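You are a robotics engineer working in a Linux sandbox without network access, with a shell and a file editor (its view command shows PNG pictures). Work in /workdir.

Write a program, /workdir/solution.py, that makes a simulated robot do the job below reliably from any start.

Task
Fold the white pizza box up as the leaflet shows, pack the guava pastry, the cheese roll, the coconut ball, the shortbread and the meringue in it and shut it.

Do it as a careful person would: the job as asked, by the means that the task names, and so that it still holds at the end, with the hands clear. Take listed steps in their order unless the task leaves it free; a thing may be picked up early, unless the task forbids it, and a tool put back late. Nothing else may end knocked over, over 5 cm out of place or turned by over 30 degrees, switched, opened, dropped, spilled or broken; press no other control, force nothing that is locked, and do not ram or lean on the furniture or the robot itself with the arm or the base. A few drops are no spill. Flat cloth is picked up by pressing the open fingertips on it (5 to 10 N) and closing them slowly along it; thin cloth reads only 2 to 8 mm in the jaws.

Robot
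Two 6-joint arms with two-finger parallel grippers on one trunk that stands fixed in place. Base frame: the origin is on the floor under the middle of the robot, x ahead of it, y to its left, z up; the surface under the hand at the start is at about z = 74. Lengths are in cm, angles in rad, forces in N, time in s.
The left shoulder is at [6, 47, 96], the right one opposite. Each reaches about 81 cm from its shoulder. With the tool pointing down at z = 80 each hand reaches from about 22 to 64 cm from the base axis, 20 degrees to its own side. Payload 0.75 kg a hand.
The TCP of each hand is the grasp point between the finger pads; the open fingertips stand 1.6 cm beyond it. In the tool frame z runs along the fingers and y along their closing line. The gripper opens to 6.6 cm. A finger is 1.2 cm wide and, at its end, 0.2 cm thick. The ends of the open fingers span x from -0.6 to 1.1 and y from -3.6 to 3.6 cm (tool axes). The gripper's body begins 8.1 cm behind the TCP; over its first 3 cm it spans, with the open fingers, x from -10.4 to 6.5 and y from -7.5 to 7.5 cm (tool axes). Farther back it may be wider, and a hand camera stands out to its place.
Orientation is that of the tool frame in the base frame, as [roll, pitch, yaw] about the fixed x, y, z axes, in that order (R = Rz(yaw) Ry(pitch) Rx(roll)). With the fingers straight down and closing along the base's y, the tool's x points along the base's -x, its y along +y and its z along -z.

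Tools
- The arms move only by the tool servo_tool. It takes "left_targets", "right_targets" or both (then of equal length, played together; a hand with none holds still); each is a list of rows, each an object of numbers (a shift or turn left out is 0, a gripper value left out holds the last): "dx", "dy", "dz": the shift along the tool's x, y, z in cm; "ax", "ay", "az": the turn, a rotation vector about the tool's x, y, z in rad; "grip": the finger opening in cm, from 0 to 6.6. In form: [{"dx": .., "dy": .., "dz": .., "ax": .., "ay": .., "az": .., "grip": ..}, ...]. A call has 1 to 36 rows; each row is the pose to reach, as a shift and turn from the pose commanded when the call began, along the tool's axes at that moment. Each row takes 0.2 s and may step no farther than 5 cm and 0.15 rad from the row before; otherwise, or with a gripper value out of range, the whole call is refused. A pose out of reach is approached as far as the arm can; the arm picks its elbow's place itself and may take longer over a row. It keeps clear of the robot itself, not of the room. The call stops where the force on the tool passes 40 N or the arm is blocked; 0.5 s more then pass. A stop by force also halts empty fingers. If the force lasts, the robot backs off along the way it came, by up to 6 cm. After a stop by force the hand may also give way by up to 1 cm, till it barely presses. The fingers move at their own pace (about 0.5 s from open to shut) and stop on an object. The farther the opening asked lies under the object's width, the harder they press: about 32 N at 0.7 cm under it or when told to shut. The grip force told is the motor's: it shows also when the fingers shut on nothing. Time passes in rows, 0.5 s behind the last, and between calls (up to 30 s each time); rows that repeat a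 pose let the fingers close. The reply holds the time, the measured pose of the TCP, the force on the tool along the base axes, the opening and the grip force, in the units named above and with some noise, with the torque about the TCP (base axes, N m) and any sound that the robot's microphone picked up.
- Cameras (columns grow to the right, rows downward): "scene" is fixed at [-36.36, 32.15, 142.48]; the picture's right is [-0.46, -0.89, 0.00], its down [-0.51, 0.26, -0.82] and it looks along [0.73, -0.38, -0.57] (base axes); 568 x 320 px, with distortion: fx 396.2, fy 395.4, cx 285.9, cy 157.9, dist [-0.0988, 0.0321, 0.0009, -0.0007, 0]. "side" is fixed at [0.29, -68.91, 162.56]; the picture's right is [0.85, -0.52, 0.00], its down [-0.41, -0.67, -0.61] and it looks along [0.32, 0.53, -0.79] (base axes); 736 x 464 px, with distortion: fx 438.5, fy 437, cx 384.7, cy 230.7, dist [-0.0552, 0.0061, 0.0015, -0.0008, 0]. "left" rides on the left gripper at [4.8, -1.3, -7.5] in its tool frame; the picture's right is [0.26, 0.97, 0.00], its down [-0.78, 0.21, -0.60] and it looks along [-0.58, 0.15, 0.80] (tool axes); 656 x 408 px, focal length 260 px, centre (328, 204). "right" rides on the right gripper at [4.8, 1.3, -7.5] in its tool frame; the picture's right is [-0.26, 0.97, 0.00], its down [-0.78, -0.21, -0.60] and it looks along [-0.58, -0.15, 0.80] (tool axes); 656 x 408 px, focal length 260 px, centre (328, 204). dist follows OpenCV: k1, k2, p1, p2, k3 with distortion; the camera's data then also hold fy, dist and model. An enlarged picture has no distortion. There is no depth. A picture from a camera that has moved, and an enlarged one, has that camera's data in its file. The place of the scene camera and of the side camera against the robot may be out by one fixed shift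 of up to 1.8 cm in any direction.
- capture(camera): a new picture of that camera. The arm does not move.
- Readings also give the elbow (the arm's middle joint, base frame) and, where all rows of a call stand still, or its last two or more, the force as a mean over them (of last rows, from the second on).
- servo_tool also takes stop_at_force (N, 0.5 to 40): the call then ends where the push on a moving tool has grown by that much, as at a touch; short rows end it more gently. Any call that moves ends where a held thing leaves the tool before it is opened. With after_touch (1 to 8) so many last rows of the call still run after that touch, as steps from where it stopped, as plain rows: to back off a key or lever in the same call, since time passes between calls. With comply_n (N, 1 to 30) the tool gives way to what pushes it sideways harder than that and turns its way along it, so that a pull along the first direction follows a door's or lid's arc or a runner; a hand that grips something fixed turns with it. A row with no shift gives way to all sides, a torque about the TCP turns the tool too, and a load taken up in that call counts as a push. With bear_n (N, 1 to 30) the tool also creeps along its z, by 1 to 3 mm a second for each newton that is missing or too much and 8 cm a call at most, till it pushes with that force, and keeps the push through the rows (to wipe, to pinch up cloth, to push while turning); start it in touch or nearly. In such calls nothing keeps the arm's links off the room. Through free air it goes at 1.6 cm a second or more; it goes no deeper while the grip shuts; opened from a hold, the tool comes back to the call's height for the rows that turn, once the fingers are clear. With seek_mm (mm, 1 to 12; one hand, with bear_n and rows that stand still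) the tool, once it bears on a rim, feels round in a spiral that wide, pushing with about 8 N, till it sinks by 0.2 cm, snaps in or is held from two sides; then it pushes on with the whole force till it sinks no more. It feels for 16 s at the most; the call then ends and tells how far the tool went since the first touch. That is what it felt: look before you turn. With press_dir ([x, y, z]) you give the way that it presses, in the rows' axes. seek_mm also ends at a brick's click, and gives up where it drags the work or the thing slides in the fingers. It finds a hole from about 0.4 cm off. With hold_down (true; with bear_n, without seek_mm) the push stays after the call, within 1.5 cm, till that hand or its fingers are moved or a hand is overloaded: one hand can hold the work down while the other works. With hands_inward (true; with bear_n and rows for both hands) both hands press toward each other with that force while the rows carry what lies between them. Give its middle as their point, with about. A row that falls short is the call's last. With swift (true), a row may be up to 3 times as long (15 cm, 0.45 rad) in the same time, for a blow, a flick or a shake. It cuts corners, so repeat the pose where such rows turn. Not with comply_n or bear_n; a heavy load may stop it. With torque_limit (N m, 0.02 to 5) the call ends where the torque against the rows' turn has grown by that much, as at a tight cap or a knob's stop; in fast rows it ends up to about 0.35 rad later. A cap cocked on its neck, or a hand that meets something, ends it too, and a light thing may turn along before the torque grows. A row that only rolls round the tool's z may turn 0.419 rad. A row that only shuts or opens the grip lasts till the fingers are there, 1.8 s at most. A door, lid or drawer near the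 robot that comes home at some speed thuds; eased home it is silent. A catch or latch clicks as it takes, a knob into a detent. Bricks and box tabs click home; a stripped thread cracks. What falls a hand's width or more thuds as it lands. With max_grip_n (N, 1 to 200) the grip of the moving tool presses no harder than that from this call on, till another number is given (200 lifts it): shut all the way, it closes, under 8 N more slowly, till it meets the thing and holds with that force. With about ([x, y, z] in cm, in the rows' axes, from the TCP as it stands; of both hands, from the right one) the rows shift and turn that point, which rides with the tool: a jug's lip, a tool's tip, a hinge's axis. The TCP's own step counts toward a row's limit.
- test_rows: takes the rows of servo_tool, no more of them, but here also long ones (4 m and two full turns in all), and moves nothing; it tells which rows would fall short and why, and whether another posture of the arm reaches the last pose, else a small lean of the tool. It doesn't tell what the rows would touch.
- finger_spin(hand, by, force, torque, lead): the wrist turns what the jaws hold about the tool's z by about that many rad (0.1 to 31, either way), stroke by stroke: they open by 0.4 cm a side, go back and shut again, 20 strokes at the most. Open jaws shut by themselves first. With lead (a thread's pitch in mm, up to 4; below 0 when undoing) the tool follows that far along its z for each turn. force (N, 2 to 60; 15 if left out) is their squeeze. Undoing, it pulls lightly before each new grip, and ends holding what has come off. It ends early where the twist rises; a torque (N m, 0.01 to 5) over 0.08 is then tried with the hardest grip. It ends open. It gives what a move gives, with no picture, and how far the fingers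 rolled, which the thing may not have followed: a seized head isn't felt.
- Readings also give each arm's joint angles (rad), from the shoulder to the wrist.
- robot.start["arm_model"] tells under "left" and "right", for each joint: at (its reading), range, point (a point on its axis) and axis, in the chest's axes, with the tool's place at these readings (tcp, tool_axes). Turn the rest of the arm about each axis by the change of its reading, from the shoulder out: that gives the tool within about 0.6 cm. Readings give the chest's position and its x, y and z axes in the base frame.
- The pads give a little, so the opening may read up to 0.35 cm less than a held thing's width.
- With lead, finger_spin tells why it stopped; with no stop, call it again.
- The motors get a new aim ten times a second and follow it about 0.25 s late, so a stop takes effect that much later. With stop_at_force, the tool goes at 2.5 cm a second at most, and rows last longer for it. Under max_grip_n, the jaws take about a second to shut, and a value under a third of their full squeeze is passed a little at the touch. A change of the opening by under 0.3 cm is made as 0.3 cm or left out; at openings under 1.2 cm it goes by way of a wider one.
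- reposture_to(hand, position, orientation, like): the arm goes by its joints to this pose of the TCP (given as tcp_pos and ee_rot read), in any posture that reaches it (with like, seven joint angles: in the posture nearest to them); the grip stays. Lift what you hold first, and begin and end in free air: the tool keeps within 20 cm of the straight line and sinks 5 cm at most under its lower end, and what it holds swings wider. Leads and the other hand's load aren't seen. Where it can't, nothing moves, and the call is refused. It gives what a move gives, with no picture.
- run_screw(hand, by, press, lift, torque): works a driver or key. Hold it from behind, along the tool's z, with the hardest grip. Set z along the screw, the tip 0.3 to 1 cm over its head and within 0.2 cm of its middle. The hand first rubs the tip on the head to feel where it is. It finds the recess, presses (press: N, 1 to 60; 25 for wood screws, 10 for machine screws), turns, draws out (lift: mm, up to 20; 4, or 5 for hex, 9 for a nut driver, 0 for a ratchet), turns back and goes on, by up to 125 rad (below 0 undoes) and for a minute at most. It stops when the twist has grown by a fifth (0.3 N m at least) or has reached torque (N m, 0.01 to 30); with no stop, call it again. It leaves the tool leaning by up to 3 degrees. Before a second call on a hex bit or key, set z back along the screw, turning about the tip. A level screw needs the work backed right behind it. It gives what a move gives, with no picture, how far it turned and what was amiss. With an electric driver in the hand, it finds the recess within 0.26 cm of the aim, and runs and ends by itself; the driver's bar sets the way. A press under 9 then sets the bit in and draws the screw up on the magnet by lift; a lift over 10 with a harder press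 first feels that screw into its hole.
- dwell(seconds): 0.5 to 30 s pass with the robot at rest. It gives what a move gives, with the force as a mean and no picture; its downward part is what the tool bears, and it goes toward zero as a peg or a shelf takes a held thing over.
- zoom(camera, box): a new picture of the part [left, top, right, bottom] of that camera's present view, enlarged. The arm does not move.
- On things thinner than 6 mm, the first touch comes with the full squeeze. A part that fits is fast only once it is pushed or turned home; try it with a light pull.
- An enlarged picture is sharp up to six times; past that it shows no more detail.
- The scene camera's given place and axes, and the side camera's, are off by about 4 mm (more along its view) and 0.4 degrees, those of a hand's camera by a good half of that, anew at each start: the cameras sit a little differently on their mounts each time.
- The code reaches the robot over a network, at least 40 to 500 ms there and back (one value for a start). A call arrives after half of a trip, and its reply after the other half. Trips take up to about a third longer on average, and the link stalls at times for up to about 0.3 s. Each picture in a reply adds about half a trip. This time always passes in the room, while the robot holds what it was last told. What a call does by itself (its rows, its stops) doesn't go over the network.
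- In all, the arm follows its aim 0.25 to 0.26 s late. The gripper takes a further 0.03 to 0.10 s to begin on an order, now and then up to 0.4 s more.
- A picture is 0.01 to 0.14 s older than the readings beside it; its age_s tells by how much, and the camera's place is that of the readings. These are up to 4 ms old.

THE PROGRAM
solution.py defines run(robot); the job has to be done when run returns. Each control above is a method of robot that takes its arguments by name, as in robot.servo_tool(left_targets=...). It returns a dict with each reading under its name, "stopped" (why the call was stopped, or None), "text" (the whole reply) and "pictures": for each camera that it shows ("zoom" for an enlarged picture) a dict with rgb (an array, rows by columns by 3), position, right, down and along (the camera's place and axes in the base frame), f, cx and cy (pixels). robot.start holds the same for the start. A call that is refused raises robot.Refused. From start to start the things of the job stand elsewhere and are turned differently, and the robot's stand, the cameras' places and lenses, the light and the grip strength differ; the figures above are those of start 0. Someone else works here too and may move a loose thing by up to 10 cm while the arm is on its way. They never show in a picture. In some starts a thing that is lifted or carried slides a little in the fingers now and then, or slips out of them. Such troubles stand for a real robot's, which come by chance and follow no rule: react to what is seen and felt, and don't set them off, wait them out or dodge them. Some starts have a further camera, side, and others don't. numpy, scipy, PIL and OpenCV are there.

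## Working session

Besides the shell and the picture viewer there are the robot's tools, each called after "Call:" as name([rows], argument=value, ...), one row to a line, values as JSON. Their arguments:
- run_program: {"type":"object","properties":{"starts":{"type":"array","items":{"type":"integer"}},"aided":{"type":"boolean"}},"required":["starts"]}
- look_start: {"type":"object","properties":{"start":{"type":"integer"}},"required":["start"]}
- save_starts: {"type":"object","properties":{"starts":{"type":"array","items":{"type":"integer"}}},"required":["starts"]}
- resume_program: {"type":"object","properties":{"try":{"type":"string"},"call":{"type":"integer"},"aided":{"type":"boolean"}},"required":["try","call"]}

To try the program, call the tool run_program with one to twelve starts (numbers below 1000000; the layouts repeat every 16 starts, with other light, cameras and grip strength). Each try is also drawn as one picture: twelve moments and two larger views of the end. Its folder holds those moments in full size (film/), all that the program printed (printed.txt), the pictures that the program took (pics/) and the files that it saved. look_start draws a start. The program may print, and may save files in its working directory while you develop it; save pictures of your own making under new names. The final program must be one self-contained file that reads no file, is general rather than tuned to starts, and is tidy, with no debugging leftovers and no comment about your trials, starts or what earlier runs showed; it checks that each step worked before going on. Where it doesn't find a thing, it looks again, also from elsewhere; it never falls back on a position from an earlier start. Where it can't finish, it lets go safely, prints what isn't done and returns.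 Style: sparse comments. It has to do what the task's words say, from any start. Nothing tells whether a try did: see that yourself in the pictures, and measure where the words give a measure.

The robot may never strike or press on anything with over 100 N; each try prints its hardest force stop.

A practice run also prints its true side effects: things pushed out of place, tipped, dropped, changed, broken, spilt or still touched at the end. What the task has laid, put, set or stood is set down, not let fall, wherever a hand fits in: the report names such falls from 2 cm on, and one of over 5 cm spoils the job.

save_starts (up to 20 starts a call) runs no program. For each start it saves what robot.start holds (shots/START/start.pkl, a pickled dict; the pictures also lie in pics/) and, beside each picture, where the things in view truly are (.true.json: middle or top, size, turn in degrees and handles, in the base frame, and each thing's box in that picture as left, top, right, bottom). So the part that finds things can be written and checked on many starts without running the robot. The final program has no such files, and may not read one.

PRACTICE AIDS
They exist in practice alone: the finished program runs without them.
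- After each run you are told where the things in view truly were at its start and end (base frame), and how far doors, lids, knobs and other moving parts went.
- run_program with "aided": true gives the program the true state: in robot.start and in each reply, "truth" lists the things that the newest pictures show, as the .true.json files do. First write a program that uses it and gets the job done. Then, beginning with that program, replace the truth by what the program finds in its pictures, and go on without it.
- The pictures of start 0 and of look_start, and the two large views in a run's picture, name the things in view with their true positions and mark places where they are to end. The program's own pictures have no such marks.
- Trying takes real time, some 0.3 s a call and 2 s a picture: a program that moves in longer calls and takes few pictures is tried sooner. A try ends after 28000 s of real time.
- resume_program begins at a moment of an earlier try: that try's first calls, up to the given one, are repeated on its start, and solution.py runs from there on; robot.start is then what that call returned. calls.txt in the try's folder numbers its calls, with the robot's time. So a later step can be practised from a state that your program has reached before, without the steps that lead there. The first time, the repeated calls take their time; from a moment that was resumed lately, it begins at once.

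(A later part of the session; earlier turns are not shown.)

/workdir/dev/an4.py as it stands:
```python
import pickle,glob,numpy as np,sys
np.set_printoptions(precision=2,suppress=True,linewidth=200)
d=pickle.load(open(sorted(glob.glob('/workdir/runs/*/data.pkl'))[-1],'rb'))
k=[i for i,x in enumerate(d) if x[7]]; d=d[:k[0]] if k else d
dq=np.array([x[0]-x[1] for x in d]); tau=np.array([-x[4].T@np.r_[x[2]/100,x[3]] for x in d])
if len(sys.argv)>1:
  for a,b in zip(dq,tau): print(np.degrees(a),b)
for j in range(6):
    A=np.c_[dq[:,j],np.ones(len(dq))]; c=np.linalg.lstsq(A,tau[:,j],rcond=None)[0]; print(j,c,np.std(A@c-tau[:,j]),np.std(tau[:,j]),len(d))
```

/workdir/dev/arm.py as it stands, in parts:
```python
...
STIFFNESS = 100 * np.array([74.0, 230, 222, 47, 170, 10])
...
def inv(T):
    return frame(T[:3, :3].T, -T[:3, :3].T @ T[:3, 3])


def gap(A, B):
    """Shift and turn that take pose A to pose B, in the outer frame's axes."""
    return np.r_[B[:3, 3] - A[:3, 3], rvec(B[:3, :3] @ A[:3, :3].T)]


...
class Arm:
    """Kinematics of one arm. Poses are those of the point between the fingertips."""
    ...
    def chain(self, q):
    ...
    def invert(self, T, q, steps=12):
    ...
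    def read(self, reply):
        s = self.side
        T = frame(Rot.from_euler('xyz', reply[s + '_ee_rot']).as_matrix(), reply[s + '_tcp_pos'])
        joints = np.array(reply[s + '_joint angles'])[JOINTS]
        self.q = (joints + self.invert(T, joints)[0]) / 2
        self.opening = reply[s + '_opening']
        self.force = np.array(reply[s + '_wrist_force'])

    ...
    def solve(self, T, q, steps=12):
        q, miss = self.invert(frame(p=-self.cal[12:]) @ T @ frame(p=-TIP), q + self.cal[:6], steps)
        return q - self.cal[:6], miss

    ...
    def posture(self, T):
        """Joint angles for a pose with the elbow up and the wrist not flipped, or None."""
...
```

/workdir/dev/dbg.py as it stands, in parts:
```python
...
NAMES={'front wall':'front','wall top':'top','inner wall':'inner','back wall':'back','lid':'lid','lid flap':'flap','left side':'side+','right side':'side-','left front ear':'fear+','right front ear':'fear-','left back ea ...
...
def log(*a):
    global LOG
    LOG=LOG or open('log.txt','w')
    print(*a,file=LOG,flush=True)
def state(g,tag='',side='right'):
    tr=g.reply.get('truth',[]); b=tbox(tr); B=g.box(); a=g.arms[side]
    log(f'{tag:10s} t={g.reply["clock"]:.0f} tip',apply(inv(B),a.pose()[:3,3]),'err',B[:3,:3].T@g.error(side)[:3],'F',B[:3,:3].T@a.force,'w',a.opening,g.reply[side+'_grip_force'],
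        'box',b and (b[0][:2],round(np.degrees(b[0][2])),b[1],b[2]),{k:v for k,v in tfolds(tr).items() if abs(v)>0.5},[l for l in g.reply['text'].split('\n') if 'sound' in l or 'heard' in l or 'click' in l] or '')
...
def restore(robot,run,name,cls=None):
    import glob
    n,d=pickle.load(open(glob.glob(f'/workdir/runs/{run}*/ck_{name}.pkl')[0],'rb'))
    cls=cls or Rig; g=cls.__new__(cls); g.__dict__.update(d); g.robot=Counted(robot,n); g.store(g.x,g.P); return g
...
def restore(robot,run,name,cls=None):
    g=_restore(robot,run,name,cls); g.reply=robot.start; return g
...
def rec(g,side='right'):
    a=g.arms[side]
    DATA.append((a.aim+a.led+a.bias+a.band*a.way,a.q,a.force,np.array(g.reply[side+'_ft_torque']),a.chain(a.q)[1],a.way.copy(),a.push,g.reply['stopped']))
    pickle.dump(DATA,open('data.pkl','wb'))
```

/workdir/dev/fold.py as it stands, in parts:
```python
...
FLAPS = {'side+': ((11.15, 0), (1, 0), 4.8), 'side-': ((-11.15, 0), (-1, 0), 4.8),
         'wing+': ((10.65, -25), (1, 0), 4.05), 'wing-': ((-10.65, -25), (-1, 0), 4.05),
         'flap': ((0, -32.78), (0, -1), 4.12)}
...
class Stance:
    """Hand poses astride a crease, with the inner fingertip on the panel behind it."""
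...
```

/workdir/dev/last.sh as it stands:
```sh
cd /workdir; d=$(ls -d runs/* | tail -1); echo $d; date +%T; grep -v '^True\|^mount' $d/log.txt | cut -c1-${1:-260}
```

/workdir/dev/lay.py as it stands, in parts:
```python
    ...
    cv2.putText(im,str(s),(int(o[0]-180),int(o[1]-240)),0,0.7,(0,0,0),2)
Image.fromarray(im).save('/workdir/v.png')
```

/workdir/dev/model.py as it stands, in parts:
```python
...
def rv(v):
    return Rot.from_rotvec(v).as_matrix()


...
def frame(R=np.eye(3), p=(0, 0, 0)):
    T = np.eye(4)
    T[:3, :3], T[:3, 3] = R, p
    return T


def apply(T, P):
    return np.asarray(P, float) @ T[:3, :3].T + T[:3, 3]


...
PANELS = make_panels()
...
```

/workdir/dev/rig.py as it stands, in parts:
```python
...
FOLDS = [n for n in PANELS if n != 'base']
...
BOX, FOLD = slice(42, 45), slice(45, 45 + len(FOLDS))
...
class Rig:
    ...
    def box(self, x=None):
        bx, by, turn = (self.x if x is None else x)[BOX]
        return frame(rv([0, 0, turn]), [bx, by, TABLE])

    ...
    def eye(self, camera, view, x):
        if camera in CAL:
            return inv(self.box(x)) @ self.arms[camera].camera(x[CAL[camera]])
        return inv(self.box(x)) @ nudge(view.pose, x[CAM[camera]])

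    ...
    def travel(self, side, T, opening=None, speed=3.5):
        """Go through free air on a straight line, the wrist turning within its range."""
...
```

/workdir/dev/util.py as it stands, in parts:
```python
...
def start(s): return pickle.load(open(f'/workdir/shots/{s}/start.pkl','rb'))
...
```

```bash
cd /workdir && sh dev/last.sh 220; python dev/an4.py
```

```text
runs/026_start11
07:25:10
--- side+
   look (106, np.float64(0.94), 0) [ 41.21 -25.96] -11.5 {}
press     #17 t30 tips [ 9.26 -0.13  0.23] [15.85 -0.15 -0.02] err [ 0.5 -0.1 -0. ] F [15.  5. 21.] w 6.59 0.1 box (41.9, -26.4, -12, 74.1, 0) {} 
close     #18 t31 tips [ 9.03 -0.17  0.24] [15.39 -0.18 -0.01] err [ 0.2 -0.2 -0. ] F [ 8.  3. 14.] w 6.37 12.3 box (41.5, -26.4, -12, 74.1, 0) {'side+': 0.3, 'bear+': 0.3} 
tilt      #19 t33 tips [ 7.95 -0.12  0.4 ] [13.8  -0.19  2.08] err [0. 0. 0.] F [-5. -4.  2.] w 6.08 0.1 box (40.2, -26.0, -12, 74.1, 0) {'side+': 4.5, 'bear+': 0.3} ['stopped in row 6 (right hand): the force on the tool
up        #20 t35 tips [10.08 -0.36  7.02] [16.67 -0.36  7.03] err [ 0.4 -0.4 -0.3] F [ 0.  1. -4.] w 6.59 0.1 box (40.2, -26.0, -12, 74.1, 0) {'side+': 4.5, 'bear+': 0.3} 
   look (100, np.float64(0.93), 0) [ 39.39 -25.58] -11.5 {'side+': np.float64(4.5)}
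press     #22 t38 tips [ 9.73 -0.34  0.23] [16.16 -0.39  0.02] err [ 0.9 -0.4  0. ] F [12.  4. 23.] w 6.44 0.1 box (40.1, -26.0, -12, 74.1, 0) {'side+': 4.5, 'bear+': 0.3} 
close     #23 t39 tips [ 9.67 -0.37  0.24] [15.72 -0.41  0.07] err [ 0.8 -0.4  0. ] F [11.  4. 12.] w 6.05 11.5 box (40.0, -26.0, -12, 74.1, 0) {'side+': 5.3, 'bear+': 0.3} 
tilt      #24 t41 tips [ 8.54 -0.42  0.26] [13.48 -0.45  2.06] err [ 0.  -0.4 -0.2] F [ 8.  0. 18.] w 5.26 6.7 box (38.2, -25.7, -11, 74.1, 0) {'side+': 29.6, 'bear+': 0.3, 'front': 0.4} 
tilt      #25 t43 tips [ 8.04 -0.42  0.34] [11.68 -0.52  3.62] err [ 0.5 -0.5 -0. ] F [ 9.  1. 21.] w 4.9 6.3 box (37.8, -25.3, -13, 74.1, 0) {'side+': 53.6, 'bear+': 0.3, 'front': 0.4, 'side-': 0.3} 
up        #26 t46 tips [ 9.41 -0.45  7.15] [16.   -0.43  7.16] err [ 0.3 -0.4 -0.1] F [-1.  0. -4.] w 6.59 0.1 box (37.0, -25.5, -11, 74.1, 0) {'side+': 23.1, 'bear+': 0.3, 'front': 0.4} 
   look (95, np.float64(0.92), 4) [ 36.18 -25.06] -11.0 {'side+': np.float64(22.6)}
press     #28 t48 tips [ 9.77 -0.31  0.22] [16.29 -0.29  0.14] err [ 0.3 -0.3 -0. ] F [ 4. -1. 23.] w 6.52 0.1 box (37.0, -25.5, -11, 74.1, 0) {'side+': 23.1, 'bear+': 0.3, 'front': 0.4, 'side-': 0.3} 
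close     #29 t49 tips [ 9.74 -0.33  0.22] [15.43 -0.3   0.15] err [ 0.2 -0.3 -0. ] F [ 5.  2. 15.] w 5.69 11.6 box (37.0, -25.5, -11, 74.1, 0) {'side+': 23.7, 'bear+': 0.3, 'front': 0.4, 'side-': 0.3} 
tilt      #30 t51 tips [ 9.22 -0.33  0.28] [13.76 -0.36  1.9 ] err [ 0.  -0.3 -0.2] F [ 8.  4. 15.] w 4.82 5.6 box (36.0, -25.3, -11, 74.1, 0) {'side+': 49.4, 'bear+': 0.3, 'front': 0.3, 'side-': 0.3} 
tilt      #31 t53 tips [ 8.64 -0.39  0.34] [11.82 -0.45  3.2 ] err [ 0.4 -0.4 -0.1] F [ 7.  1. 18.] w 4.28 6.4 box (35.5, -25.0, -13, 74.1, 0) {'side+': 76.3, 'bear+': 0.3, 'front': 0.3, 'side-': 0.3} 
up        #32 t56 tips [ 9.52 -0.33  7.13] [16.07 -0.31  7.15] err [ 0.4 -0.3 -0.1] F [-1.  1. -3.] w 6.55 0.0 box (35.0, -25.1, -11, 74.1, 0) {'side+': 36.2, 'bear+': 0.3} 
   look (118, np.float64(0.88), 2) [ 34.15 -24.75] -11.0 {'side+': np.float64(37.3)}
press     #34 t58 tips [ 9.01 -0.29  0.21] [15.52 -0.31  0.25] err [ 0.3 -0.3 -0. ] F [ 7.  2. 25.] w 6.52 0.1 box (35.0, -25.1, -11, 74.1, 0) {'side+': 36.2, 'bear+': 0.3, 'side-': 0.3} 
sweep 2.5 140 #35 t62 tips [ 8.93 -0.32  0.31] [ 9.95 -0.31  1.33] err [ 0.3 -0.3 -0.2] F [ 8.  2. 19.] w 1.44 0.1 box (34.8, -25.1, -11, 74.1, 0) {'side+': 132.5, 'fear+': -1.3, 'bear+': -1.2, 'front': 0.3, 'side-': 0.3
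up        #36 t66 tips [ 9.03 -0.43  7.29] [15.62 -0.4   7.35] err [ 0.4 -0.4  0. ] F [-0.  0. -5.] w 6.59 0.0 box (34.3, -25.0, -11, 74.1, 0) {'side+': 69.0, 'bear+': -1.2, 'fear+': -1.2, 'front': 0.3, 'side-': 0.3} 
   look (104, np.float64(0.9), 1) [ 33.41 -24.55] -11.1 {'side+': np.float64(68.5)}
press     #38 t69 tips [ 7.14 -0.38  0.22] [13.69 -0.39  0.25] err [ 0.3 -0.4 -0. ] F [ 4. -0. 24.] w 6.55 0.0 box (34.3, -25.0, -11, 74.1, 0) {'side+': 69.0, 'bear+': -1.2, 'fear+': -1.2, 'front': 0.3, 'side-': 0.3} 
sweep 4.3 164 #39 t73 tips [ 7.58 -0.35  0.72] [ 8.73 -0.36  1.92] err [ 0.9 -0.4  0.5] F [ 9.  0. 25.] w 1.66 10.6 box (34.2, -25.0, -11, 74.1, 0) {'side+': 143.9, 'fear+': -14.3, 'bear+': -14.4, 'front': 0.4, 'side-': 
up        #40 t76 tips [ 7.28 -0.33  7.29] [13.87 -0.29  7.35] err [ 0.4 -0.3  0. ] F [ 0.  0. -4.] w 6.59 0.0 box (34.0, -24.8, -11, 74.1, 0) {'side+': 77.0, 'bear+': -1.3, 'fear+': -1.1, 'front': 0.3, 'side-': 0.3} 
   look (131, np.float64(0.92), 1) [ 33.1  -24.53] -11.0 {'side+': np.float64(76.6)}
--- side-
   look (130, np.float64(0.98), 1) [ 33.18 -24.65] -10.8 {'side+': np.float64(76.6)}
press     #45 t81 tips [-15.16   0.     7.35] [-8.58 -0.04  7.52] err [0. 0. 0.] F [ 2.  5. -2.] w 6.59 0.1 box (34.0, -24.8, -11, 74.1, 0) {'side-': 0.3, 'fear-': 0.4, 'bear-': 0.3, 'front': 0.3, 'side+': 77.0} ['right 
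close     #46 t82 tips [-15.05  -0.03   7.38] [-8.86 -0.09  7.51] err [0. 0. 0.] F [ 1.  3. -3.] w 6.19 0.1 box (34.0, -24.8, -11, 74.1, 0) {'side-': 0.3, 'fear-': 0.4, 'bear-': 0.3, 'front': 0.3, 'side+': 77.0} ['right 
tilt      #47 t83 tips [-14.54  -0.18   7.18] [-9.36 -0.21  7.32] err [0. 0. 0.] F [-1.  2. -0.] w 5.18 0.0 box (34.0, -24.8, -11, 74.1, 0) {'side-': 0.3, 'bear-': 0.3, 'fear-': 0.4, 'front': 0.3, 'side+': 77.0} ['right 
up        #48 t84 tips [-16.14  -0.61   4.97] [-10.06  -0.61   4.68] err [0. 0. 0.] F [-2. -5.  2.] w 6.08 0.0 box (34.0, -24.8, -11, 74.1, 0) {'side-': 0.3, 'bear-': 0.3, 'fear-': 0.4, 'front': 0.3, 'side+': 77.0} ['rig
   look (118, np.float64(0.98), 3) [ 33.21 -24.69] -10.6 {'side+': np.float64(76.6)}
press     #50 t86 tips [-14.81  -0.55   4.97] [-8.26 -0.56  4.69] err [0. 0. 0.] F [-1. -5.  2.] w 6.55 0.1 box (34.0, -24.8, -11, 74.1, 0) {'side-': 0.3, 'bear-': 0.3, 'fear-': 0.4, 'front': 0.3, 'side+': 77.0} ['right 
close     #51 t87 tips [-14.68  -0.46   4.99] [-8.52 -0.49  4.7 ] err [0. 0. 0.] F [-2. -4.  2.] w 6.16 0.1 box (34.0, -24.8, -11, 74.1, 0) {'side-': 0.3, 'bear-': 0.3, 'fear-': 0.4, 'front': 0.3, 'side+': 77.0} ['right 
tilt      #52 t88 tips [-14.13  -0.48   4.96] [-8.98 -0.49  4.73] err [0. 0. 0.] F [-1. -3.  0.] w 5.15 0.1 box (34.0, -24.8, -11, 74.1, 0) {'side-': 0.3, 'bear-': 0.3, 'fear-': 0.4, 'front': 0.3, 'side+': 77.0} ['right 
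up        #53 t89 tips [-15.86  -0.2    2.87] [-9.31 -0.14  2.14] err [0. 0. 0.] F [ 2.  4. -4.] w 6.59 0.2 box (34.0, -24.8, -11, 74.1, 0) {'side-': 0.3, 'bear-': 0.3, 'fear-': 0.4, 'front': 0.3, 'side+': 77.0} ['stoppe
   look (120, np.float64(1.0), 3) [ 33.22 -24.72] -10.7 {'side+': np.float64(76.6)}
press     #55 t90 tips [-14.51  -0.25   2.88] [-7.97 -0.17  2.15] err [0. 0. 0.] F [ 2.  4. -4.] w 6.59 0.0 box (34.0, -24.8, -11, 74.1, 0) {'side-': 0.3, 'bear-': 0.3, 'fear-': 0.4, 'front': 0.3, 'side+': 77.0} ['right 
close     #56 t90 tips [-14.4   -0.32   2.9 ] [-8.37 -0.27  2.18] err [0. 0. 0.] F [ 1.  3. -3.] w 6.08 0.1 box (34.0, -24.8, -11, 74.1, 0) {'side-': 0.3, 'bear-': 0.3, 'fear-': 0.4, 'front': 0.3, 'side+': 77.0} ['right 
tilt      #57 t91 tips [-13.88  -0.34   2.83] [-8.81 -0.28  2.24] err [0. 0. 0.] F [ 2.  3. -2.] w 5.11 0.0 box (34.0, -24.8, -11, 74.1, 0) {'side-': 0.3, 'bear-': 0.3, 'fear-': 0.4, 'front': 0.3, 'side+': 77.0} ['right 
up        #58 t92 tips [-16.01  -0.41   2.58] [-9.47 -0.33  1.73] err [0. 0. 0.] F [ 2.  2. -5.] w 6.59 0.0 box (34.0, -24.8, -11, 74.1, 0) {'side-': 0.3, 'bear-': 0.3, 'fear-': 0.4, 'front': 0.3, 'side+': 77.0} ["stoppe
   look (119, np.float64(0.99), 3) [ 33.21 -24.75] -10.7 {'side+': np.float64(76.6)}
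press     #60 t93 tips [-14.6   -0.4    2.61] [-8.07 -0.31  1.76] err [0. 0. 0.] F [ 1.  3. -5.] w 6.59 0.1 box (34.0, -24.8, -11, 74.1, 0) {'side-': 0.3, 'bear-': 0.3, 'fear-': 0.4, 'front': 0.3, 'side+': 77.0} ['right 
close     #61 t94 tips [-14.33  -0.37   2.57] [-8.3  -0.28  1.8 ] err [0. 0. 0.] F [ 3.  3. -4.] w 6.08 0.1 box (34.0, -24.8, -11, 74.1, 0) {'side-': 0.3, 'bear-': 0.3, 'fear-': 0.4, 'front': 0.3, 'side+': 77.0} ['right 
tilt      #62 t95 tips [-13.92  -0.39   2.51] [-8.78 -0.33  1.86] err [0. 0. 0.] F [ 2.  2. -3.] w 5.18 0.0 box (34.0, -24.8, -11, 74.1, 0) {'side-': 0.3, 'bear-': 0.3, 'fear-': 0.4, 'front': 0.3, 'side+': 77.0} ['right 
up        #63 t96 tips [-15.99  -0.41   2.41] [-9.45 -0.35  1.57] err [0. 0. 0.] F [ 2.  2. -3.] w 6.59 0.2 box (34.0, -24.8, -11, 74.1, 0) {'side-': 0.3, 'bear-': 0.3, 'fear-': 0.4, 'front': 0.3, 'side+': 77.0} ['right 
   look (121, np.float64(1.0), 3) [ 33.19 -24.75] -10.7 {'side+': np.float64(76.6)}
press     #65 t97 tips [-14.59  -0.44   2.43] [-8.05 -0.38  1.58] err [0. 0. 0.] F [ 1.  2. -3.] w 6.59 0.2 box (34.0, -24.8, -11, 74.1, 0) {'side-': 0.3, 'bear-': 0.3, 'fear-': 0.4, 'front': 0.3, 'side+': 77.0} ['right 
close     #66 t98 tips [-14.33  -0.44   2.38] [-8.22 -0.37  1.61] err [0. 0. 0.] F [ 2.  2. -2.] w 6.16 0.0 box (34.0, -24.8, -11, 74.1, 0) {'side-': 0.3, 'bear-': 0.3, 'fear-': 0.4, 'front': 0.3, 'side+': 77.0} ['right 
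tilt      #67 t99 tips [-13.8   -0.41   2.31] [-8.66 -0.36  1.67] err [0. 0. 0.] F [ 2.  2. -2.] w 5.18 0.0 box (34.0, -24.8, -11, 74.1, 0) {'side-': 0.3, 'bear-': 0.3, 'fear-': 0.4, 'front': 0.3, 'side+': 77.0} ['right 
up        #68 t100 tips [-15.96  -0.37   2.15] [-9.43 -0.3   1.29] err [0. 0. 0.] F [ 3.  4. -4.] w 6.59 0.0 box (34.0, -24.8, -11, 74.1, 0) {'side-': 0.3, 'bear-': 0.3, 'fear-': 0.4, 'front': 0.3, 'side+': 77.0} ['right
   look (121, np.float64(1.0), 3) [ 33.22 -24.72] -10.6 {'side+': np.float64(76.6)}
123.61646914482117
0 [273.36  -4.16] 1.2212453270876722e-15 0.37125224152096414 2
1 [222.82   3.89] 8.881784197001252e-16 2.2032954055909126 2
2 [330.41  -5.45] 2.220446049250313e-15 1.8727613758937305 2
3 [67.95  1.15] 2.0816681711721685e-16 0.16328708092114033 2
4 [314.27   1.75] 3.3306690738754696e-16 0.4669283030738395 2
5 [87.14 -1.22] 3.8163916471489756e-16 0.11035106230108949 2
```

```bash
cd /workdir && grep -n "right\|stop" runs/026*/calls.txt | sed -n '30,34p' | cut -c1-400; cat > solution.py <<'E'
import sys; sys.path.insert(0,'/workdir/dev')
from dbg import *
from fold import *
def run(robot):
    g=restore(robot,'009','a'); arm=g.arms['right']
    def row(T):
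        q=arm.posture(T)
        if q is None: return None
        d=gap(np.eye(4),inv(arm.sent)@arm.chain(q)[0]); return dict(zip(('dx','dy','dz','ax','ay','az'),map(float,d)),grip=6.6)
    first=True
    for y in(-10,-25,-47,-62):
      for yaw,tilt in((0,0),(90,0),(-90,0),(180,0),(90,20)):
        R=rv([0,np.radians(tilt),0])@rv([0,0,np.radians(yaw)])@DOWN
        rows=[row(frame(R,[32,y,84])),row(frame(R,[32,y,74.5]))]+[row(frame(R,[x,y,74.5])) for x in np.arange(30,11,-1.0)]
        rows=rows[:rows.index(None)] if None in rows else rows
        if len(rows)<3: log(y,yaw,tilt,'none'); continue
        try: r=robot.test_rows(right_targets=rows)
        except Exception as e: log(y,yaw,'refused',e); continue
        if first: log(r['text'][:1500],list(r)); first=False
        log(y,yaw,tilt,len(rows),r['text'][:150].replace('\n',' | '))
E
```

```text
(no output)
```

Call:
resume_program(try="009_start11", call=13)

```text
start 11: the program ran to its end; ended at 27 s after 19 calls; force stops 0; side effects: none; picture: runs/027_start11/film.png
truly, at the start (base frame, cm): white pizza box middle [42.0, -26.5, 74.1], turned 168.0 degrees; guava pastry middle [40.4, 18.2, 75.4], turned -109.0 degrees; white pizza box inside top [42.0, -26.6, 74.3], turned 168.0 degrees; cheese roll middle [37.8, 10.2, 75.5], turned -109.0 degrees; coconut ball middle [48.4, 14.8, 75.8], turned -114.0 degrees; shortbread middle [47.8, 5.9, 75.3], turned -114.0 degrees; meringue middle [56.3, 11.3, 75.9], turned -112.0 degrees; white pizza box right front ear middle [31.2, -11.8, 74.1], turned to -0.0 degrees (shut 90.0, open 0.0); white pizza box right side middle [28.7, -23.8, 74.1], turned to 0.0 degrees (shut 90.0, open 0.0); white pizza box front wall middle [44.5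, -14.6, 74.1], turned to -0.0 degrees (shut 90.0, open 0.0); white pizza box wall top middle [45.0, -12.0, 74.1], turned to -0.0 degrees (shut 90.0, open 0.0); white pizza box inner wall middle [45.5, -9.3, 74.1], turned to 0.0 degrees (shut 90.0, open 0.0); baking sheet middle [46.7, 10.9, 74.4], turned -113.0 degrees; white pizza box right back ear middle [26.3, -35.5, 74.1], turned to 0.0 degrees (shut 90.0, open 0.0); white pizza box back wall middle [39.6, -38.3, 74.1], turned to -0.0 degrees (shut 90.0, open 0.0); white pizza box left front ear middle [57.8, -17.2, 74.1], turned to -0.0 degrees (shut 90.0, open 0.0)
truly, at the end (base frame, cm): white pizza box middle [42.0, -26.5, 74.1], turned 168.0 degrees; guava pastry middle [40.4, 18.2, 75.4], turned -109.0 degrees; white pizza box inside top [42.0, -26.6, 74.3], turned 168.0 degrees; cheese roll middle [37.8, 10.2, 75.5], turned -109.0 degrees; coconut ball middle [48.4, 14.8, 75.8], turned -114.0 degrees; shortbread middle [47.8, 5.9, 75.3], turned -114.0 degrees; meringue middle [56.3, 11.3, 75.9], turned -112.0 degrees; white pizza box left side middle [55.3, -29.2, 74.1], turned to 0.0 degrees (shut 90.0, open 0.0); white pizza box left front ear middle [57.8, -17.2, 74.1], turned to -0.0 degrees (shut 90.0, open 0.0); white pizza box left back ear middle [52.9, -41.0, 74.1], turned to 0.0 degrees (shut 90.0, open 0.0); white pizza box front wall middle [44.5, -14.6, 74.1], turned to -0.0 degrees (shut 90.0, open 0.0); white pizza box back wall middle [39.6, -38.3, 74.1], turned to -0.0 degrees (shut 90.0, open 0.0); white pizza box wall top middle [45.0, -12.0, 74.1], turned to -0.0 degrees (shut 90.0, open 0.0); white pizza box inner wall middle [45.5, -9.3, 74.1], turned to 0.0 degrees (shut 90.0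, open 0.0); white pizza box left lid wing middle [49.5, -52.5, 74.1], turned to 0.0 degrees (shut 90.0, open 0.0); leaflet middle [80.8, -35.9, 87.3], turned -84.0 degrees
truly, parts that move: white pizza box right front ear turns from 90 (shut) to 0 (open) degrees: -0 at the start, -0 to -0 on the way, -0 at the end; white pizza box right side turns from 90 (shut) to 0 (open) degrees: 0 at the start, 0 to 0 on the way, 0 at the end; white pizza box front wall turns from 90 (shut) to 0 (open) degrees: -0 at the start, -0 to -0 on the way, -0 at the end; white pizza box wall top turns from 90 (shut) to 0 (open) degrees: -0 at the start, -0 to -0 on the way, -0 at the end; white pizza box inner wall turns from 90 (shut) to 0 (open) degrees: 0 at the start, 0 to 0 on the way, 0 at the end; white pizza box right back ear turns from 90 (shut) to 0 (open) degrees: 0 at the start, 0 to 0 on the way, 0 at the end; white pizza box back wall turns from 90 (shut) to 0 (open) degrees: -0 at the start, -0 to -0 on the way, -0 at the end; white pizza box left front ear turns from 90 (shut) to 0 (open) degrees: -0 at the start, -0 to -0 on the way, -0 at the end
```

```bash
cd /workdir && sh dev/last.sh 700
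```

```text
runs/027_start11
07:26:24
right hand would fall short: row 14, 15, 16, 17, 18, 19, 20, 21 (row 14: the arm would meet the robot's body; short by 0.6 cm and 0.0 rad; no clear posture reaches the last pose from here) ['stopped', 'text', 'right hand would fall short', 'pictures']
-10 0 0 21 right hand would fall short: row 14, 15, 16, 17, 18, 19, 20, 21 (row 14: the arm would meet the robot's body; short by 0.6 cm and 0.0 rad; no clear po
-10 90 0 21 right hand would fall short: row 11, 12, 13, 14, 15, 16, 17, 18, 19, 20, 21 (row 11: the arm would meet the robot's body; short by 1.3 cm and 0.0 rad;
-10 -90 0 20 right hand would fall short: row 11, 12, 13, 14, 15, 16, 17, 18, 19, 20 (row 11: the arm would meet the robot's body; short by 1.2 cm and 0.0 rad; no 
-10 180 0 21 right hand would fall short: row 14, 15, 16, 17, 18, 19, 20, 21 (row 14: the arm would meet the robot's body; short by 1.2 cm and 0.0 rad; no clear po
-10 90 20 21 right hand would fall short: row 13, 14, 15, 16, 17, 18, 19, 20, 21 (row 13: the arm would meet the robot's body; short by 0.8 cm and 0.0 rad; no clea
-25 0 0 21 right hand would fall short: row 11, 12, 13, 14, 15, 16, 17, 18, 19, 20, 21 (row 11: the arm would meet the robot's body; short by 0.5 cm and 0.0 rad;
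-25 90 0 21 right hand would fall short: row 9, 10, 11, 12, 13, 14, 15, 16, 17, 18, 19, 20, 21 (row 9: the arm would meet the robot's body; short by 0.4 cm and 0.
-25 -90 0 21 right hand would fall short: row 9, 10, 11, 12, 13, 14, 15, 16, 17, 18, 19, 20, 21 (row 9: the arm would meet the robot's body; short by 0.6 cm and 0.
-25 180 0 21 right hand would fall short: row 14, 15, 16, 17, 18, 19, 20, 21 (row 14: the arm would meet the robot's body; short by 1.2 cm and 0.0 rad; no clear po
-25 90 20 21 right hand would fall short: row 13, 14, 15, 16, 17, 18, 19, 20, 21 (row 13: the arm would meet the robot's body; short by 0.6 cm and 0.0 rad; no clea
-47 0 0 19 right hand would fall short: row 11, 12, 13, 14, 15, 16, 17, 18, 19 (row 11: the arm would meet the robot's body; short by 0.6 cm and 0.0 rad; no clea
-47 90 0 18 right hand would fall short: row 9, 10, 11, 12, 13, 14, 15, 16, 17, 18 (row 9: the arm would meet the robot's body; short by 0.5 cm and 0.0 rad; no cl
-47 -90 0 18 right hand would fall short: row 9, 10, 11, 12, 13, 14, 15, 16, 17, 18 (row 9: the arm would meet the robot's body; short by 0.5 cm and 0.0 rad; no cl
-47 180 0 none
-47 90 20 21 right hand would fall short: row 13, 14, 15, 16, 17, 18, 19, 20, 21 (row 13: the arm would meet the robot's body; short by 0.6 cm and 0.0 rad; no clea
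-62 0 0 21 right hand would fall short: row 11, 12, 13, 14, 15, 16, 17, 18, 19, 20, 21 (row 11: the arm would meet the robot's body; short by 0.5 cm and 0.0 rad;
-62 90 0 21 right hand would fall short: row 9, 10, 11, 12, 13, 14, 15, 16, 17, 18, 19, 20, 21 (row 9: the arm would meet the robot's body; short by 0.6 cm and 0.
-62 -90 0 21 right hand would fall short: row 11, 12, 13, 14, 15, 16, 17, 18, 19, 20, 21 (row 11: the arm would meet the robot's body; short by 1.1 cm and 0.0 rad;
-62 180 0 21 right hand would fall short: row 1, 2, 3, 4, 5, 6, 7, 8, 9, 10, 11, 12, 13, 14, 15, 16, 17, 18, 19, 20, 21 (row 1: joint 6 at its end (1 is at the sho
-62 90 20 21 right hand would fall short: row 13, 14, 15, 16, 17, 18, 19, 20, 21 (row 13: the arm would meet the robot's body; short by 0.6 cm and 0.0 rad; no clea
```

```bash
cd /workdir
cat > dev/sim.py <<'E'
"""Local stand-in built from my own measurements; for designing motions only."""
import mujoco, pickle, copy
from arm import *
from util import truth as layout_truth
def fmt(v): return ' '.join(f'{x:.6g}' for x in np.ravel(v))
def quat(R): q=Rot.from_matrix(R).as_quat(); return fmt(np.r_[q[3],q[:3]])
FING=[(x,y,z) for z,xs,ys in((1.6,(-.21,.8),(0,.2)),(-3.4,(-1.96,1.79),(.47,2.4)),(-5,(-2.4,2.1),(.62,3.0)),(-8,(-2.4,2.0),(.9,3.0))) for x in xs for y in ys]
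class Refused(Exception): pass
class Sim:
    Refused=Refused
    def __init__(s,start=11,box=(39.5,-30,0),rest={},k=1.3,mu=.62,mut=.45,muc=.45,kear=None,klid=None,extra=''):
        st=pickle.load(open(f'/workdir/shots/{start}/start.pkl','rb')); s.start=st
        s.arms={a:Arm(a,st) for a in('left','right')}
        meshes=''.join(f'<mesh name="{n}" vertex="{fmt([[x/100,y/100,z/100] for x,y in v[3] for z in(-.14,.14)])}"/>' for n,v in PANELS.items())
        meshes+=''.join(f'<mesh name="f{g}" vertex="{fmt(np.array(FING)*[1,g,1]/100)}"/>' for g in(1,-1))
        s.k={}
        def panel(n):
            par,pt,way,poly=PANELS[n]; j='<freejoint name="box"/>'
            if par:
                a=np.array(poly); on=a[abs((a-pt)@way)<.12]; ln=np.ptp(on@[way[1],-way[0]])
                s.k[n]=kk=(kear if kear and 'ear' in n else klid if klid and n in('back','lid') else k*ln/18.8)*0.573
                j=f'<joint name="{n}" pos="{fmt([pt[0]/100,pt[1]/100,0])}" axis="{way[1]} {-way[0]} 0" stiffness="{kk}" damping="{kk*.02}" armature="4e-4" frictionloss="{kk*.02}" solreffriction="0.004 1"/>'
            pos=f'pos="{box[0]/100} {box[1]/100} 0.7414" quat="{quat(rv([0,0,np.radians(box[2])]))}"' if not par else ''
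            return f'<body name="{n}" {pos}>{j}<geom name="{n}" type="mesh" mesh="{n}" density="1800" friction="{muc}" contype="1" conaffinity="3"/>'+''.join(panel(c) for c in PANELS if PANELS[c][0]==n)+'</body>'
        def armxml(a):
            A=s.arms[a]; x=''
            for i in range(6):
                K=STIFFNESS[i]/100; J=[.3,.8,.6,.1,.3,.02][i]
                x+=f'<body gravcomp="1"><inertial pos="{fmt(A.point[i]/100)}" mass=".05" diaginertia="1e-4 1e-4 1e-4"/><joint name="{a}{i}" pos="{fmt(A.point[i]/100)}" axis="{fmt(A.axis[i])}" ref="{A.at[i]}" armature="{J}" damping="{2*np.sqrt(K*J)*1.2}" frictionloss="{K*A.band[i]}" solreffriction="0.004 1" solimpfriction=".99 .99 .001"/>'
            c=f'contype="2" conaffinity="7" priority="1" friction="{mu}"'
            x+=f'<body name="{a}hand" gravcomp="1" pos="{fmt(A.home[:3,3]/100)}" quat="{quat(A.home[:3,:3])}"><geom name="{a}palm" type="box" size=".0645 .075 .015" pos="0.0 0 -.096" mass=".3" {c}/><geom name="{a}cam" type="box" size=".015 .022 .015" pos=".055 0 -.085" mass=".01" {c}/><geom name="{a}back" type="box" size=".035 .035 .06" pos="0 0 -.17" mass=".01" {c}/>'
            for g in(1,-1): x+=f'<body name="{a}f{g}" gravcomp="1"><joint name="{a}f{g}" type="slide" axis="0 {g} 0" armature=".5" damping="80" frictionloss=".5"/><geom name="{a}f{g}" type="mesh" mesh="f{g}" mass=".05" {c}/></body>'
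            return x+'</body>'*7
        xml=f'''<mujoco><compiler angle="radian"/><option timestep="0.001" gravity="0 0 -1" integrator="implicitfast" cone="elliptic" impratio="10"><flag multiccd="enable"/></option>
<default><geom solref="0.004 1" solimp=".95 .99 .001"/></default><asset>{meshes}</asset><worldbody><geom name="table" type="plane" size="2 2 .1" pos="0 0 .74" priority="2" friction="{mut}" contype="4" conaffinity="3"/>
<geom name="platform" type="box" size=".15 .7 .04" pos="0.01 0 .87" contype="4" conaffinity="3"/>{extra}{panel('base')}{armxml('left')}{armxml('right')}</worldbody>
<contact>{''.join(f'<exclude body1="{a}f1" body2="{a}f-1"/>' for a in s.arms)}</contact><equality>{''.join(f'<joint joint1="{a}f1" joint2="{a}f-1" solref="0.003 1" solimp=".99 .99 .001"/>' for a in s.arms)}</equality></mujoco>'''
        s.m=m=mujoco.MjModel.from_xml_string(xml); s.d=d=mujoco.MjData(m)
        s.names=[n for n in PANELS if n!='base']; s.qa=np.array([m.joint(n).qposadr[0] for n in s.names])
        s.peak=np.array([np.radians(rest[n]/.6+16.5) if rest.get(n) else np.radians(16.5) for n in s.names])
        d.qpos[s.qa]=[np.radians(rest.get(n,0)) for n in s.names]
        s.J={a:(np.array([m.joint(f'{a}{i}').qposadr[0] for i in range(6)]),np.array([m.joint(f'{a}{i}').dofadr[0] for i in range(6)])) for a in s.arms}
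        s.G={a:(np.array([m.joint(f'{a}f{g}').qposadr[0] for g in(1,-1)]),np.array([m.joint(f'{a}f{g}').dofadr[0] for g in(1,-1)])) for a in s.arms}
        s.cmd={}; s.grip={}; s.gcur={}; s.gmax={}; s.gf={}; s.tau={}; s.T={}
        for a,A in s.arms.items():
            d.qpos[s.J[a][0]]=A.q; d.qpos[s.G[a][0]]=.033; s.cmd[a]=A.q.copy(); s.grip[a]=s.gcur[a]=6.6; s.gmax[a]=32; s.T[a]=A.chain(A.q)[0]
        s.n=0; s.frames=[]; s.touch={}; s.locked=False; s.step(100)
    def put(s,a,q):
        s.d.qpos[s.J[a][0]]=q; s.cmd[a]=q.copy(); s.T[a]=s.arms[a].chain(q)[0]
    def step(s,n,to={}):
        m,d=s.m,s.d; q0={a:s.cmd[a].copy() for a in to}
        for i in range(n//2):
            for a in s.arms:
                if a in to: s.cmd[a]=q0[a]+(to[a]-q0[a])*(2*i+2)/n
                s.tau[a]=d.qfrc_applied[s.J[a][1]]=STIFFNESS/100*(s.cmd[a]-d.qpos[s.J[a][0]])
                s.gcur[a]+=min(.026,max(-.026,s.grip[a]-s.gcur[a]))
                s.gf[a]=f=min(32,max(-s.gmax[a],46*(s.gcur[a]-200*d.qpos[s.G[a][0][0]]))); d.qfrc_applied[s.G[a][1]]=f
            if i%5==0:
                s.peak=np.maximum(s.peak,d.qpos[s.qa])
                if not s.locked: m.qpos_spring[s.qa]=.6*(s.peak-np.radians(16.5))
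            mujoco.mj_step(m,d,2)
        for c in s.contacts():
            if any(k in c[0]+c[1] for k in('palm','cam','tback','platform')) or('left' in c[0]+c[1] and 'right' in c[0]+c[1]): s.touch[c[:2]]=max(s.touch.get(c[:2],0),c[2])
        s.frames.append((d.time,d.qpos.copy()))
    def contacts(s,least=.3):
        out={}; f=np.zeros(6)
        for i in range(s.d.ncon):
            c=s.d.contact[i]; mujoco.mj_contactForce(s.m,s.d,i,f); k=(s.m.geom(c.geom1).name,s.m.geom(c.geom2).name); out[k]=out.get(k,0)+f[0]
        return [(*k,round(v,1)) for k,v in out.items() if v>least]
    def folds(s): return dict(zip(s.names,np.degrees(s.d.qpos[s.qa])))
    def boxframe(s):
        b=s.d.body('base'); return frame(b.xmat.reshape(3,3).copy(),b.xpos*100)@frame(p=[0,0,-.14])
    def wrench(s,a):
        J=s.arms[a].chain(s.d.qpos[s.J[a][0]])[1]*np.array([.01]*3+[1]*3)[:,None]; return -np.linalg.solve(J.T,s.tau[a])
    def reply(s,stopped=None):
        r={'stopped':stopped,'text':stopped or '','clock':s.d.time,'pictures':{}}
        for a,A in s.arms.items():
            q=s.d.qpos[s.J[a][0]]; T=A.chain(q)[0]; w=s.wrench(a)
            r.update({a+'_tcp_pos':T[:3,3],a+'_ee_rot':Rot.from_matrix(T[:3,:3]).as_euler('xyz'),a+'_joint angles':np.insert(q,2,0),a+'_wrist_force':w[:3],a+'_ft_torque':w[3:],a+'_opening':round(200*s.d.qpos[s.G[a][0][0]],2),a+'_grip_force':round(max(0,-s.gf[a]),1)})
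        B=s.boxframe(); r['truth']=[{'name':'white pizza box','centre':np.round(B[:3,3]+[0,0,.14],1),'yaw':np.degrees(np.arctan2(B[1,0],B[0,0]))+180,'tilt':round(np.degrees(np.arccos(min(1,B[2,2]))))}]
        from dbg import NAMES
        f=s.folds(); r['truth']+=[{'name':'white pizza box '+k,'now':float(f[v])} for k,v in NAMES.items()]
        return r
    def dwell(s,seconds): s.step(int(seconds*1000)); return s.reply()
    def servo_tool(s,left_targets=None,right_targets=None,max_grip_n=None,**kw):
        s.n+=1; rows={a:r for a,r in(('left',left_targets),('right',right_targets)) if r}; T0={a:s.T[a] for a in rows}
        for a in rows:
            if max_grip_n: s.gmax[a]=min(32,max_grip_n)
            P=[frame()]+[frame(rv([r['ax'],r['ay'],r['az']]),[r['dx'],r['dy'],r['dz']]) for r in rows[a]]
            for p,q in zip(P,P[1:]):
                e=gap(p,q)
                if np.linalg.norm(e[:3])>5 or np.linalg.norm(e[3:])>.15 or len(P)>37: raise Refused(str(e))
        for k in range(len(next(iter(rows.values())))):
            to={}
            for a in rows:
                r=rows[a][k]; s.T[a]=T0[a]@frame(rv([r['ax'],r['ay'],r['az']]),[r['dx'],r['dy'],r['dz']]); to[a]=s.arms[a].invert(s.T[a],s.cmd[a])[0]; s.grip[a]=r['grip']
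            s.step(200,to)
            for a in rows:
                J=s.arms[a].chain(s.d.qpos[s.J[a][0]])[1]*np.array([.01]*3+[1]*3)[:,None]
                if np.linalg.norm(np.linalg.solve(J.T,s.tau[a]-(s.m.dof_damping*s.d.qvel)[s.J[a][1]])[:3])>40:
                    for b in rows: s.put(b,s.d.qpos[s.J[b][0]].copy())
                    s.step(400); return s.reply('force limit')
        s.step(400); return s.reply()
    def film(s,times,views=((0,0),),name='/workdir/v.png',centre=(0,8,5),scale=11,size=260,cols=6):
        d=mujoco.MjData(s.m); tiles=[]; ts=np.array([f[0] for f in s.frames]); B0=None
        for t in times:
            d.qpos[:]=s.frames[abs(ts-t).argmin()][1]; mujoco.mj_kinematics(s.m,d); b=d.body('base')
            if B0 is None: B0=frame(rv([0,0,np.arctan2(b.xmat[3],b.xmat[0])]),[*(b.xpos[:2]*100),74])
            for az,el in views:
                im=np.full((size,size,3),255,np.uint8); R=rv([0,0,np.radians(az)])@rv([0,np.radians(el),0]); ex,ey=R[:,1]*-1,-R[:,2]
                px=lambda P:(np.c_[(P-centre)@ex,(P-centre)@ey]*scale*8+size*4).astype(np.int32)
                if el==0: cv2.line(im,(0,int(size/2+centre[2]*scale)),(size,int(size/2+centre[2]*scale)),(0,160,160))
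                def body(n,P,col):
                    b=d.body(n); cv2.polylines(im,[cv2.convexHull(px(apply(inv(B0)@frame(b.xmat.reshape(3,3),b.xpos*100),P)))],True,col,1,cv2.LINE_AA,3)
                for n,v in PANELS.items(): body(n,[[x,y,z] for x,y in v[3] for z in(-.14,.14)],(200,120,0) if 'ear' in n else (170,170,170) if 'side' in n else (0,150,0) if 'wing' in n else (0,0,0))
                for a,col in(('right',(220,0,0)),('left',(0,0,220))):
                    for g in(1,-1): body(f'{a}f{g}',np.array(FING)*[1,g,1],col)
                    body(a+'hand',[[x,y,z] for x in(-6.45,6.45) for y in(-7.5,7.5) for z in(-11.1,-8.1)],col)
                cv2.putText(im,f'{t:.1f}',(3,12),0,.4,(0,0,0)); im[-1]=im[:,-1]=0; tiles.append(im)
        while len(tiles)%cols: tiles.append(tiles[0]*0+255)
        cv2.imwrite(name,np.vstack([np.hstack(tiles[i:i+cols]) for i in range(0,len(tiles),cols)])[...,::-1])
def local(cls,**kw):
    import dbg
    dbg.LOG=__import__('sys').stdout; dbg.save=lambda g:None
    s=Sim(**kw); s.start=dict(s.start,**s.reply()); g=cls(s)
    from rig import BOX,FOLD,FOLDS
    def look(*a,**k):
        B=s.boxframe(); g.x[BOX]=[B[0,3],B[1,3],np.arctan2(B[1,0],B[0,0])]; f=s.folds(); g.x[FOLD]=[f[n] for n in FOLDS]; g.seen=(None,None); return True
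    g.look=look; look(); return s,g
E
cat > /tmp/t1.py <<'E'
import sys; sys.path[:0]=['/workdir/dev','/workdir/runs/026_start11']
import dbg,sim,time,solution as S
from dbg import *
from fold import *
S.rec=lambda g:None
s,g=sim.local(Rig,box=(42,-26.5,-12)); t=time.time()
c,u,L=FLAPS['side+']; g.travel('right',*Stance(g.box(),c,u)(1.5,0,6.6,lift=7)[:2])
for k in range(5): S.stroke(g,'side+')
print(time.time()-t,s.d.time,s.touch,s.k)
E
cd /tmp && python t1.py | cut -c1-220
```

```text
press     #2 t6 tips [ 9.28 -0.04  0.28] [15.91 -0.03  0.04] err [ 0.5 -0.   0. ] F [27. 14. 22.] w 6.63 1.4 box (42.0, -26.5, -12, np.float64(74.1), 0) {'side+': 0.5} ['']
close     #3 t7 tips [ 9.15 -0.1   0.28] [15.69 -0.1   0.06] err [ 0.4 -0.1  0. ] F [26. 13. 14.] w 6.54 13 box (41.7, -26.5, -12, np.float64(74.1), 0) {'side+': 0.6} ['']
tilt      #4 t8 tips [ 8.86 -0.23  0.35] [14.04 -0.23  2.24] err [ 0.2 -0.2 -0.1] F [23. 11. 16.] w 5.52 8.3 box (40.6, -26.4, -12, np.float64(74.1), 0) {'side+': 25.9} ['']
tilt      #5 t10 tips [ 8.11 -0.35  0.41] [11.03 -0.37  3.01] err [ 0.  -0.4 -0.4] F [13.  4. 25.] w 3.91 0 box (39.7, -26.3, -12, np.float64(74.1), 0) {'side+': 17.6} ['']
up        #6 t13 tips [9.12 0.02 7.28] [15.72  0.02  7.27] err [-0.  0. -0.] F [-5. -3. -6.] w 6.6 0 box (39.2, -26.2, -12, np.float64(74.1), 0) {'side+': 17.6} ['']
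   look None [ 39.19 -26.21] -11.9 {'side+': np.float64(17.6)}
press     #7 t15 tips [ 9.47 -0.1   0.28] [16.06 -0.1   0.13] err [-0.1 -0.1 -0. ] F [ 7.  2. 27.] w 6.59 0 box (39.2, -26.2, -12, np.float64(74.1), 0) {'side+': 17.6} ['']
close     #8 t16 tips [10.18 -0.07  0.28] [15.18 -0.06  0.2 ] err [ 0.1 -0.1  0. ] F [18.  9. 16.] w 5.0 9.1 box (38.8, -26.2, -12, np.float64(74.1), 0) {'side+': 19.7} ['']
tilt      #9 t18 tips [ 9.57 -0.26  0.36] [13.58 -0.27  1.82] err [ 0.3 -0.3 -0.1] F [22. 10. 17.] w 4.26 13 box (37.6, -26.0, -12, np.float64(74.1), 0) {'side+': 41.7} ['']
tilt      #10 t19 tips [ 8.83 -0.36  0.41] [11.94 -0.39  3.25] err [ 0.6 -0.4  0.2] F [15.  4. 29.] w 4.21 8 box (36.9, -25.9, -13, np.float64(74.1), 0) {'side+': 63.9} ['']
up        #11 t22 tips [9.3  0.02 7.28] [15.9   0.02  7.27] err [-0.  0. -0.] F [-5. -3. -7.] w 6.6 0.0 box (36.3, -25.8, -12, np.float64(74.1), 0) {'side+': 28.1} ['']
   look None [ 36.33 -25.81] -12.0 {'side+': np.float64(28.1)}
press     #12 t24 tips [ 8.93 -0.03  0.27] [15.52 -0.03  0.24] err [-0.2 -0.  -0. ] F [ 6.  2. 28.] w 6.59 0 box (36.3, -25.8, -12, np.float64(74.1), 0) {'side+': 28.2} ['']
sweep 2.0 134 #13 t28 tips [ 9.16 -0.21  0.42] [10.28 -0.2   1.55] err [ 0.2 -0.2  0.1] F [11.  3. 33.] w 1.59 7.0 box (34.8, -25.7, -12, np.float64(74.1), 0) {'side+': 114.0} ['']
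up        #14 t32 tips [9.1  0.02 7.28] [15.7   0.02  7.27] err [-0.  0. -0.] F [-4. -2. -7.] w 6.6 0 box (34.1, -25.7, -11, np.float64(74.1), 0) {'side+': 58.5} ['']
   look None [ 34.13 -25.7 ] -11.0 {'side+': np.float64(58.5)}
press     #15 t34 tips [ 7.08 -0.04  0.27] [13.67 -0.05  0.24] err [-0.2 -0.  -0. ] F [ 6.  1. 28.] w 6.59 0 box (34.1, -25.7, -11, np.float64(74.1), 0) {'side+': 58.5} ['']
sweep 3.9 159 #16 t38 tips [ 8.03 -0.1   1.01] [ 9.22 -0.1   2.26] err [ 0.9 -0.1  0.7] F [13.  2. 36.] w 1.73 14.5 box (33.9, -25.7, -11, np.float64(74.1), 0) {'side+': 130.9, 'fear+': -1.1, 'bear+': -1.1} ['']
up        #17 t41 tips [7.25 0.02 7.28] [13.85  0.02  7.27] err [-0.  0. -0.] F [-4. -2. -7.] w 6.6 0 box (30.3, -25.4, -9, np.float64(74.1), 0) {'side+': 68.7, 'fear+': -0.5, 'bear+': -0.6, 'bear-': 0.5} ['']
   look None [ 30.25 -25.43] -8.7 {'side+': np.float64(68.7)}
press     #18 t43 tips [ 6.66 -0.06  0.27] [13.25 -0.06  0.24] err [-0.2 -0.1 -0. ] F [ 6.  1. 29.] w 6.59 0 box (30.3, -25.4, -9, np.float64(74.1), 0) {'side+': 68.8, 'fear+': -0.4, 'bear+': -0.5, 'bear-': 0.4} ['']
sweep 4.3 164 #19 t47 tips [ 8.76 -0.05  2.03] [10.   -0.06  3.4 ] err [0. 0. 0.] F [ 4. -3.  8.] w 1.85 7.2 box (29.6, -25.4, -8, np.float64(74.1), 0) {'side+': 111.7, 'fear+': -0.6, 'bear+': -0.5, 'bear-': 0.3} ['force
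up        #20 t50 tips [ 5.98 -0.    6.46] [12.58 -0.    6.28] err [-0.9 -0.  -0.9] F [-4. -2. -8.] w 6.6 0 box (25.9, -25.4, -5, np.float64(74.1), 0) {'side+': 69.6, 'fear+': -0.3, 'bear+': -0.4} ['']
   look None [ 25.94 -25.37] -5.5 {'side+': np.float64(69.6)}
8.938664674758911 49.899999999974405 {} {'front': np.float64(0.891502659574468), 'top': np.float64(0.8613896808510638), 'inner': np.float64(0.8598047872340424), 'back': np.float64(0.8835781914893617), 'lid': np.float64(0
```

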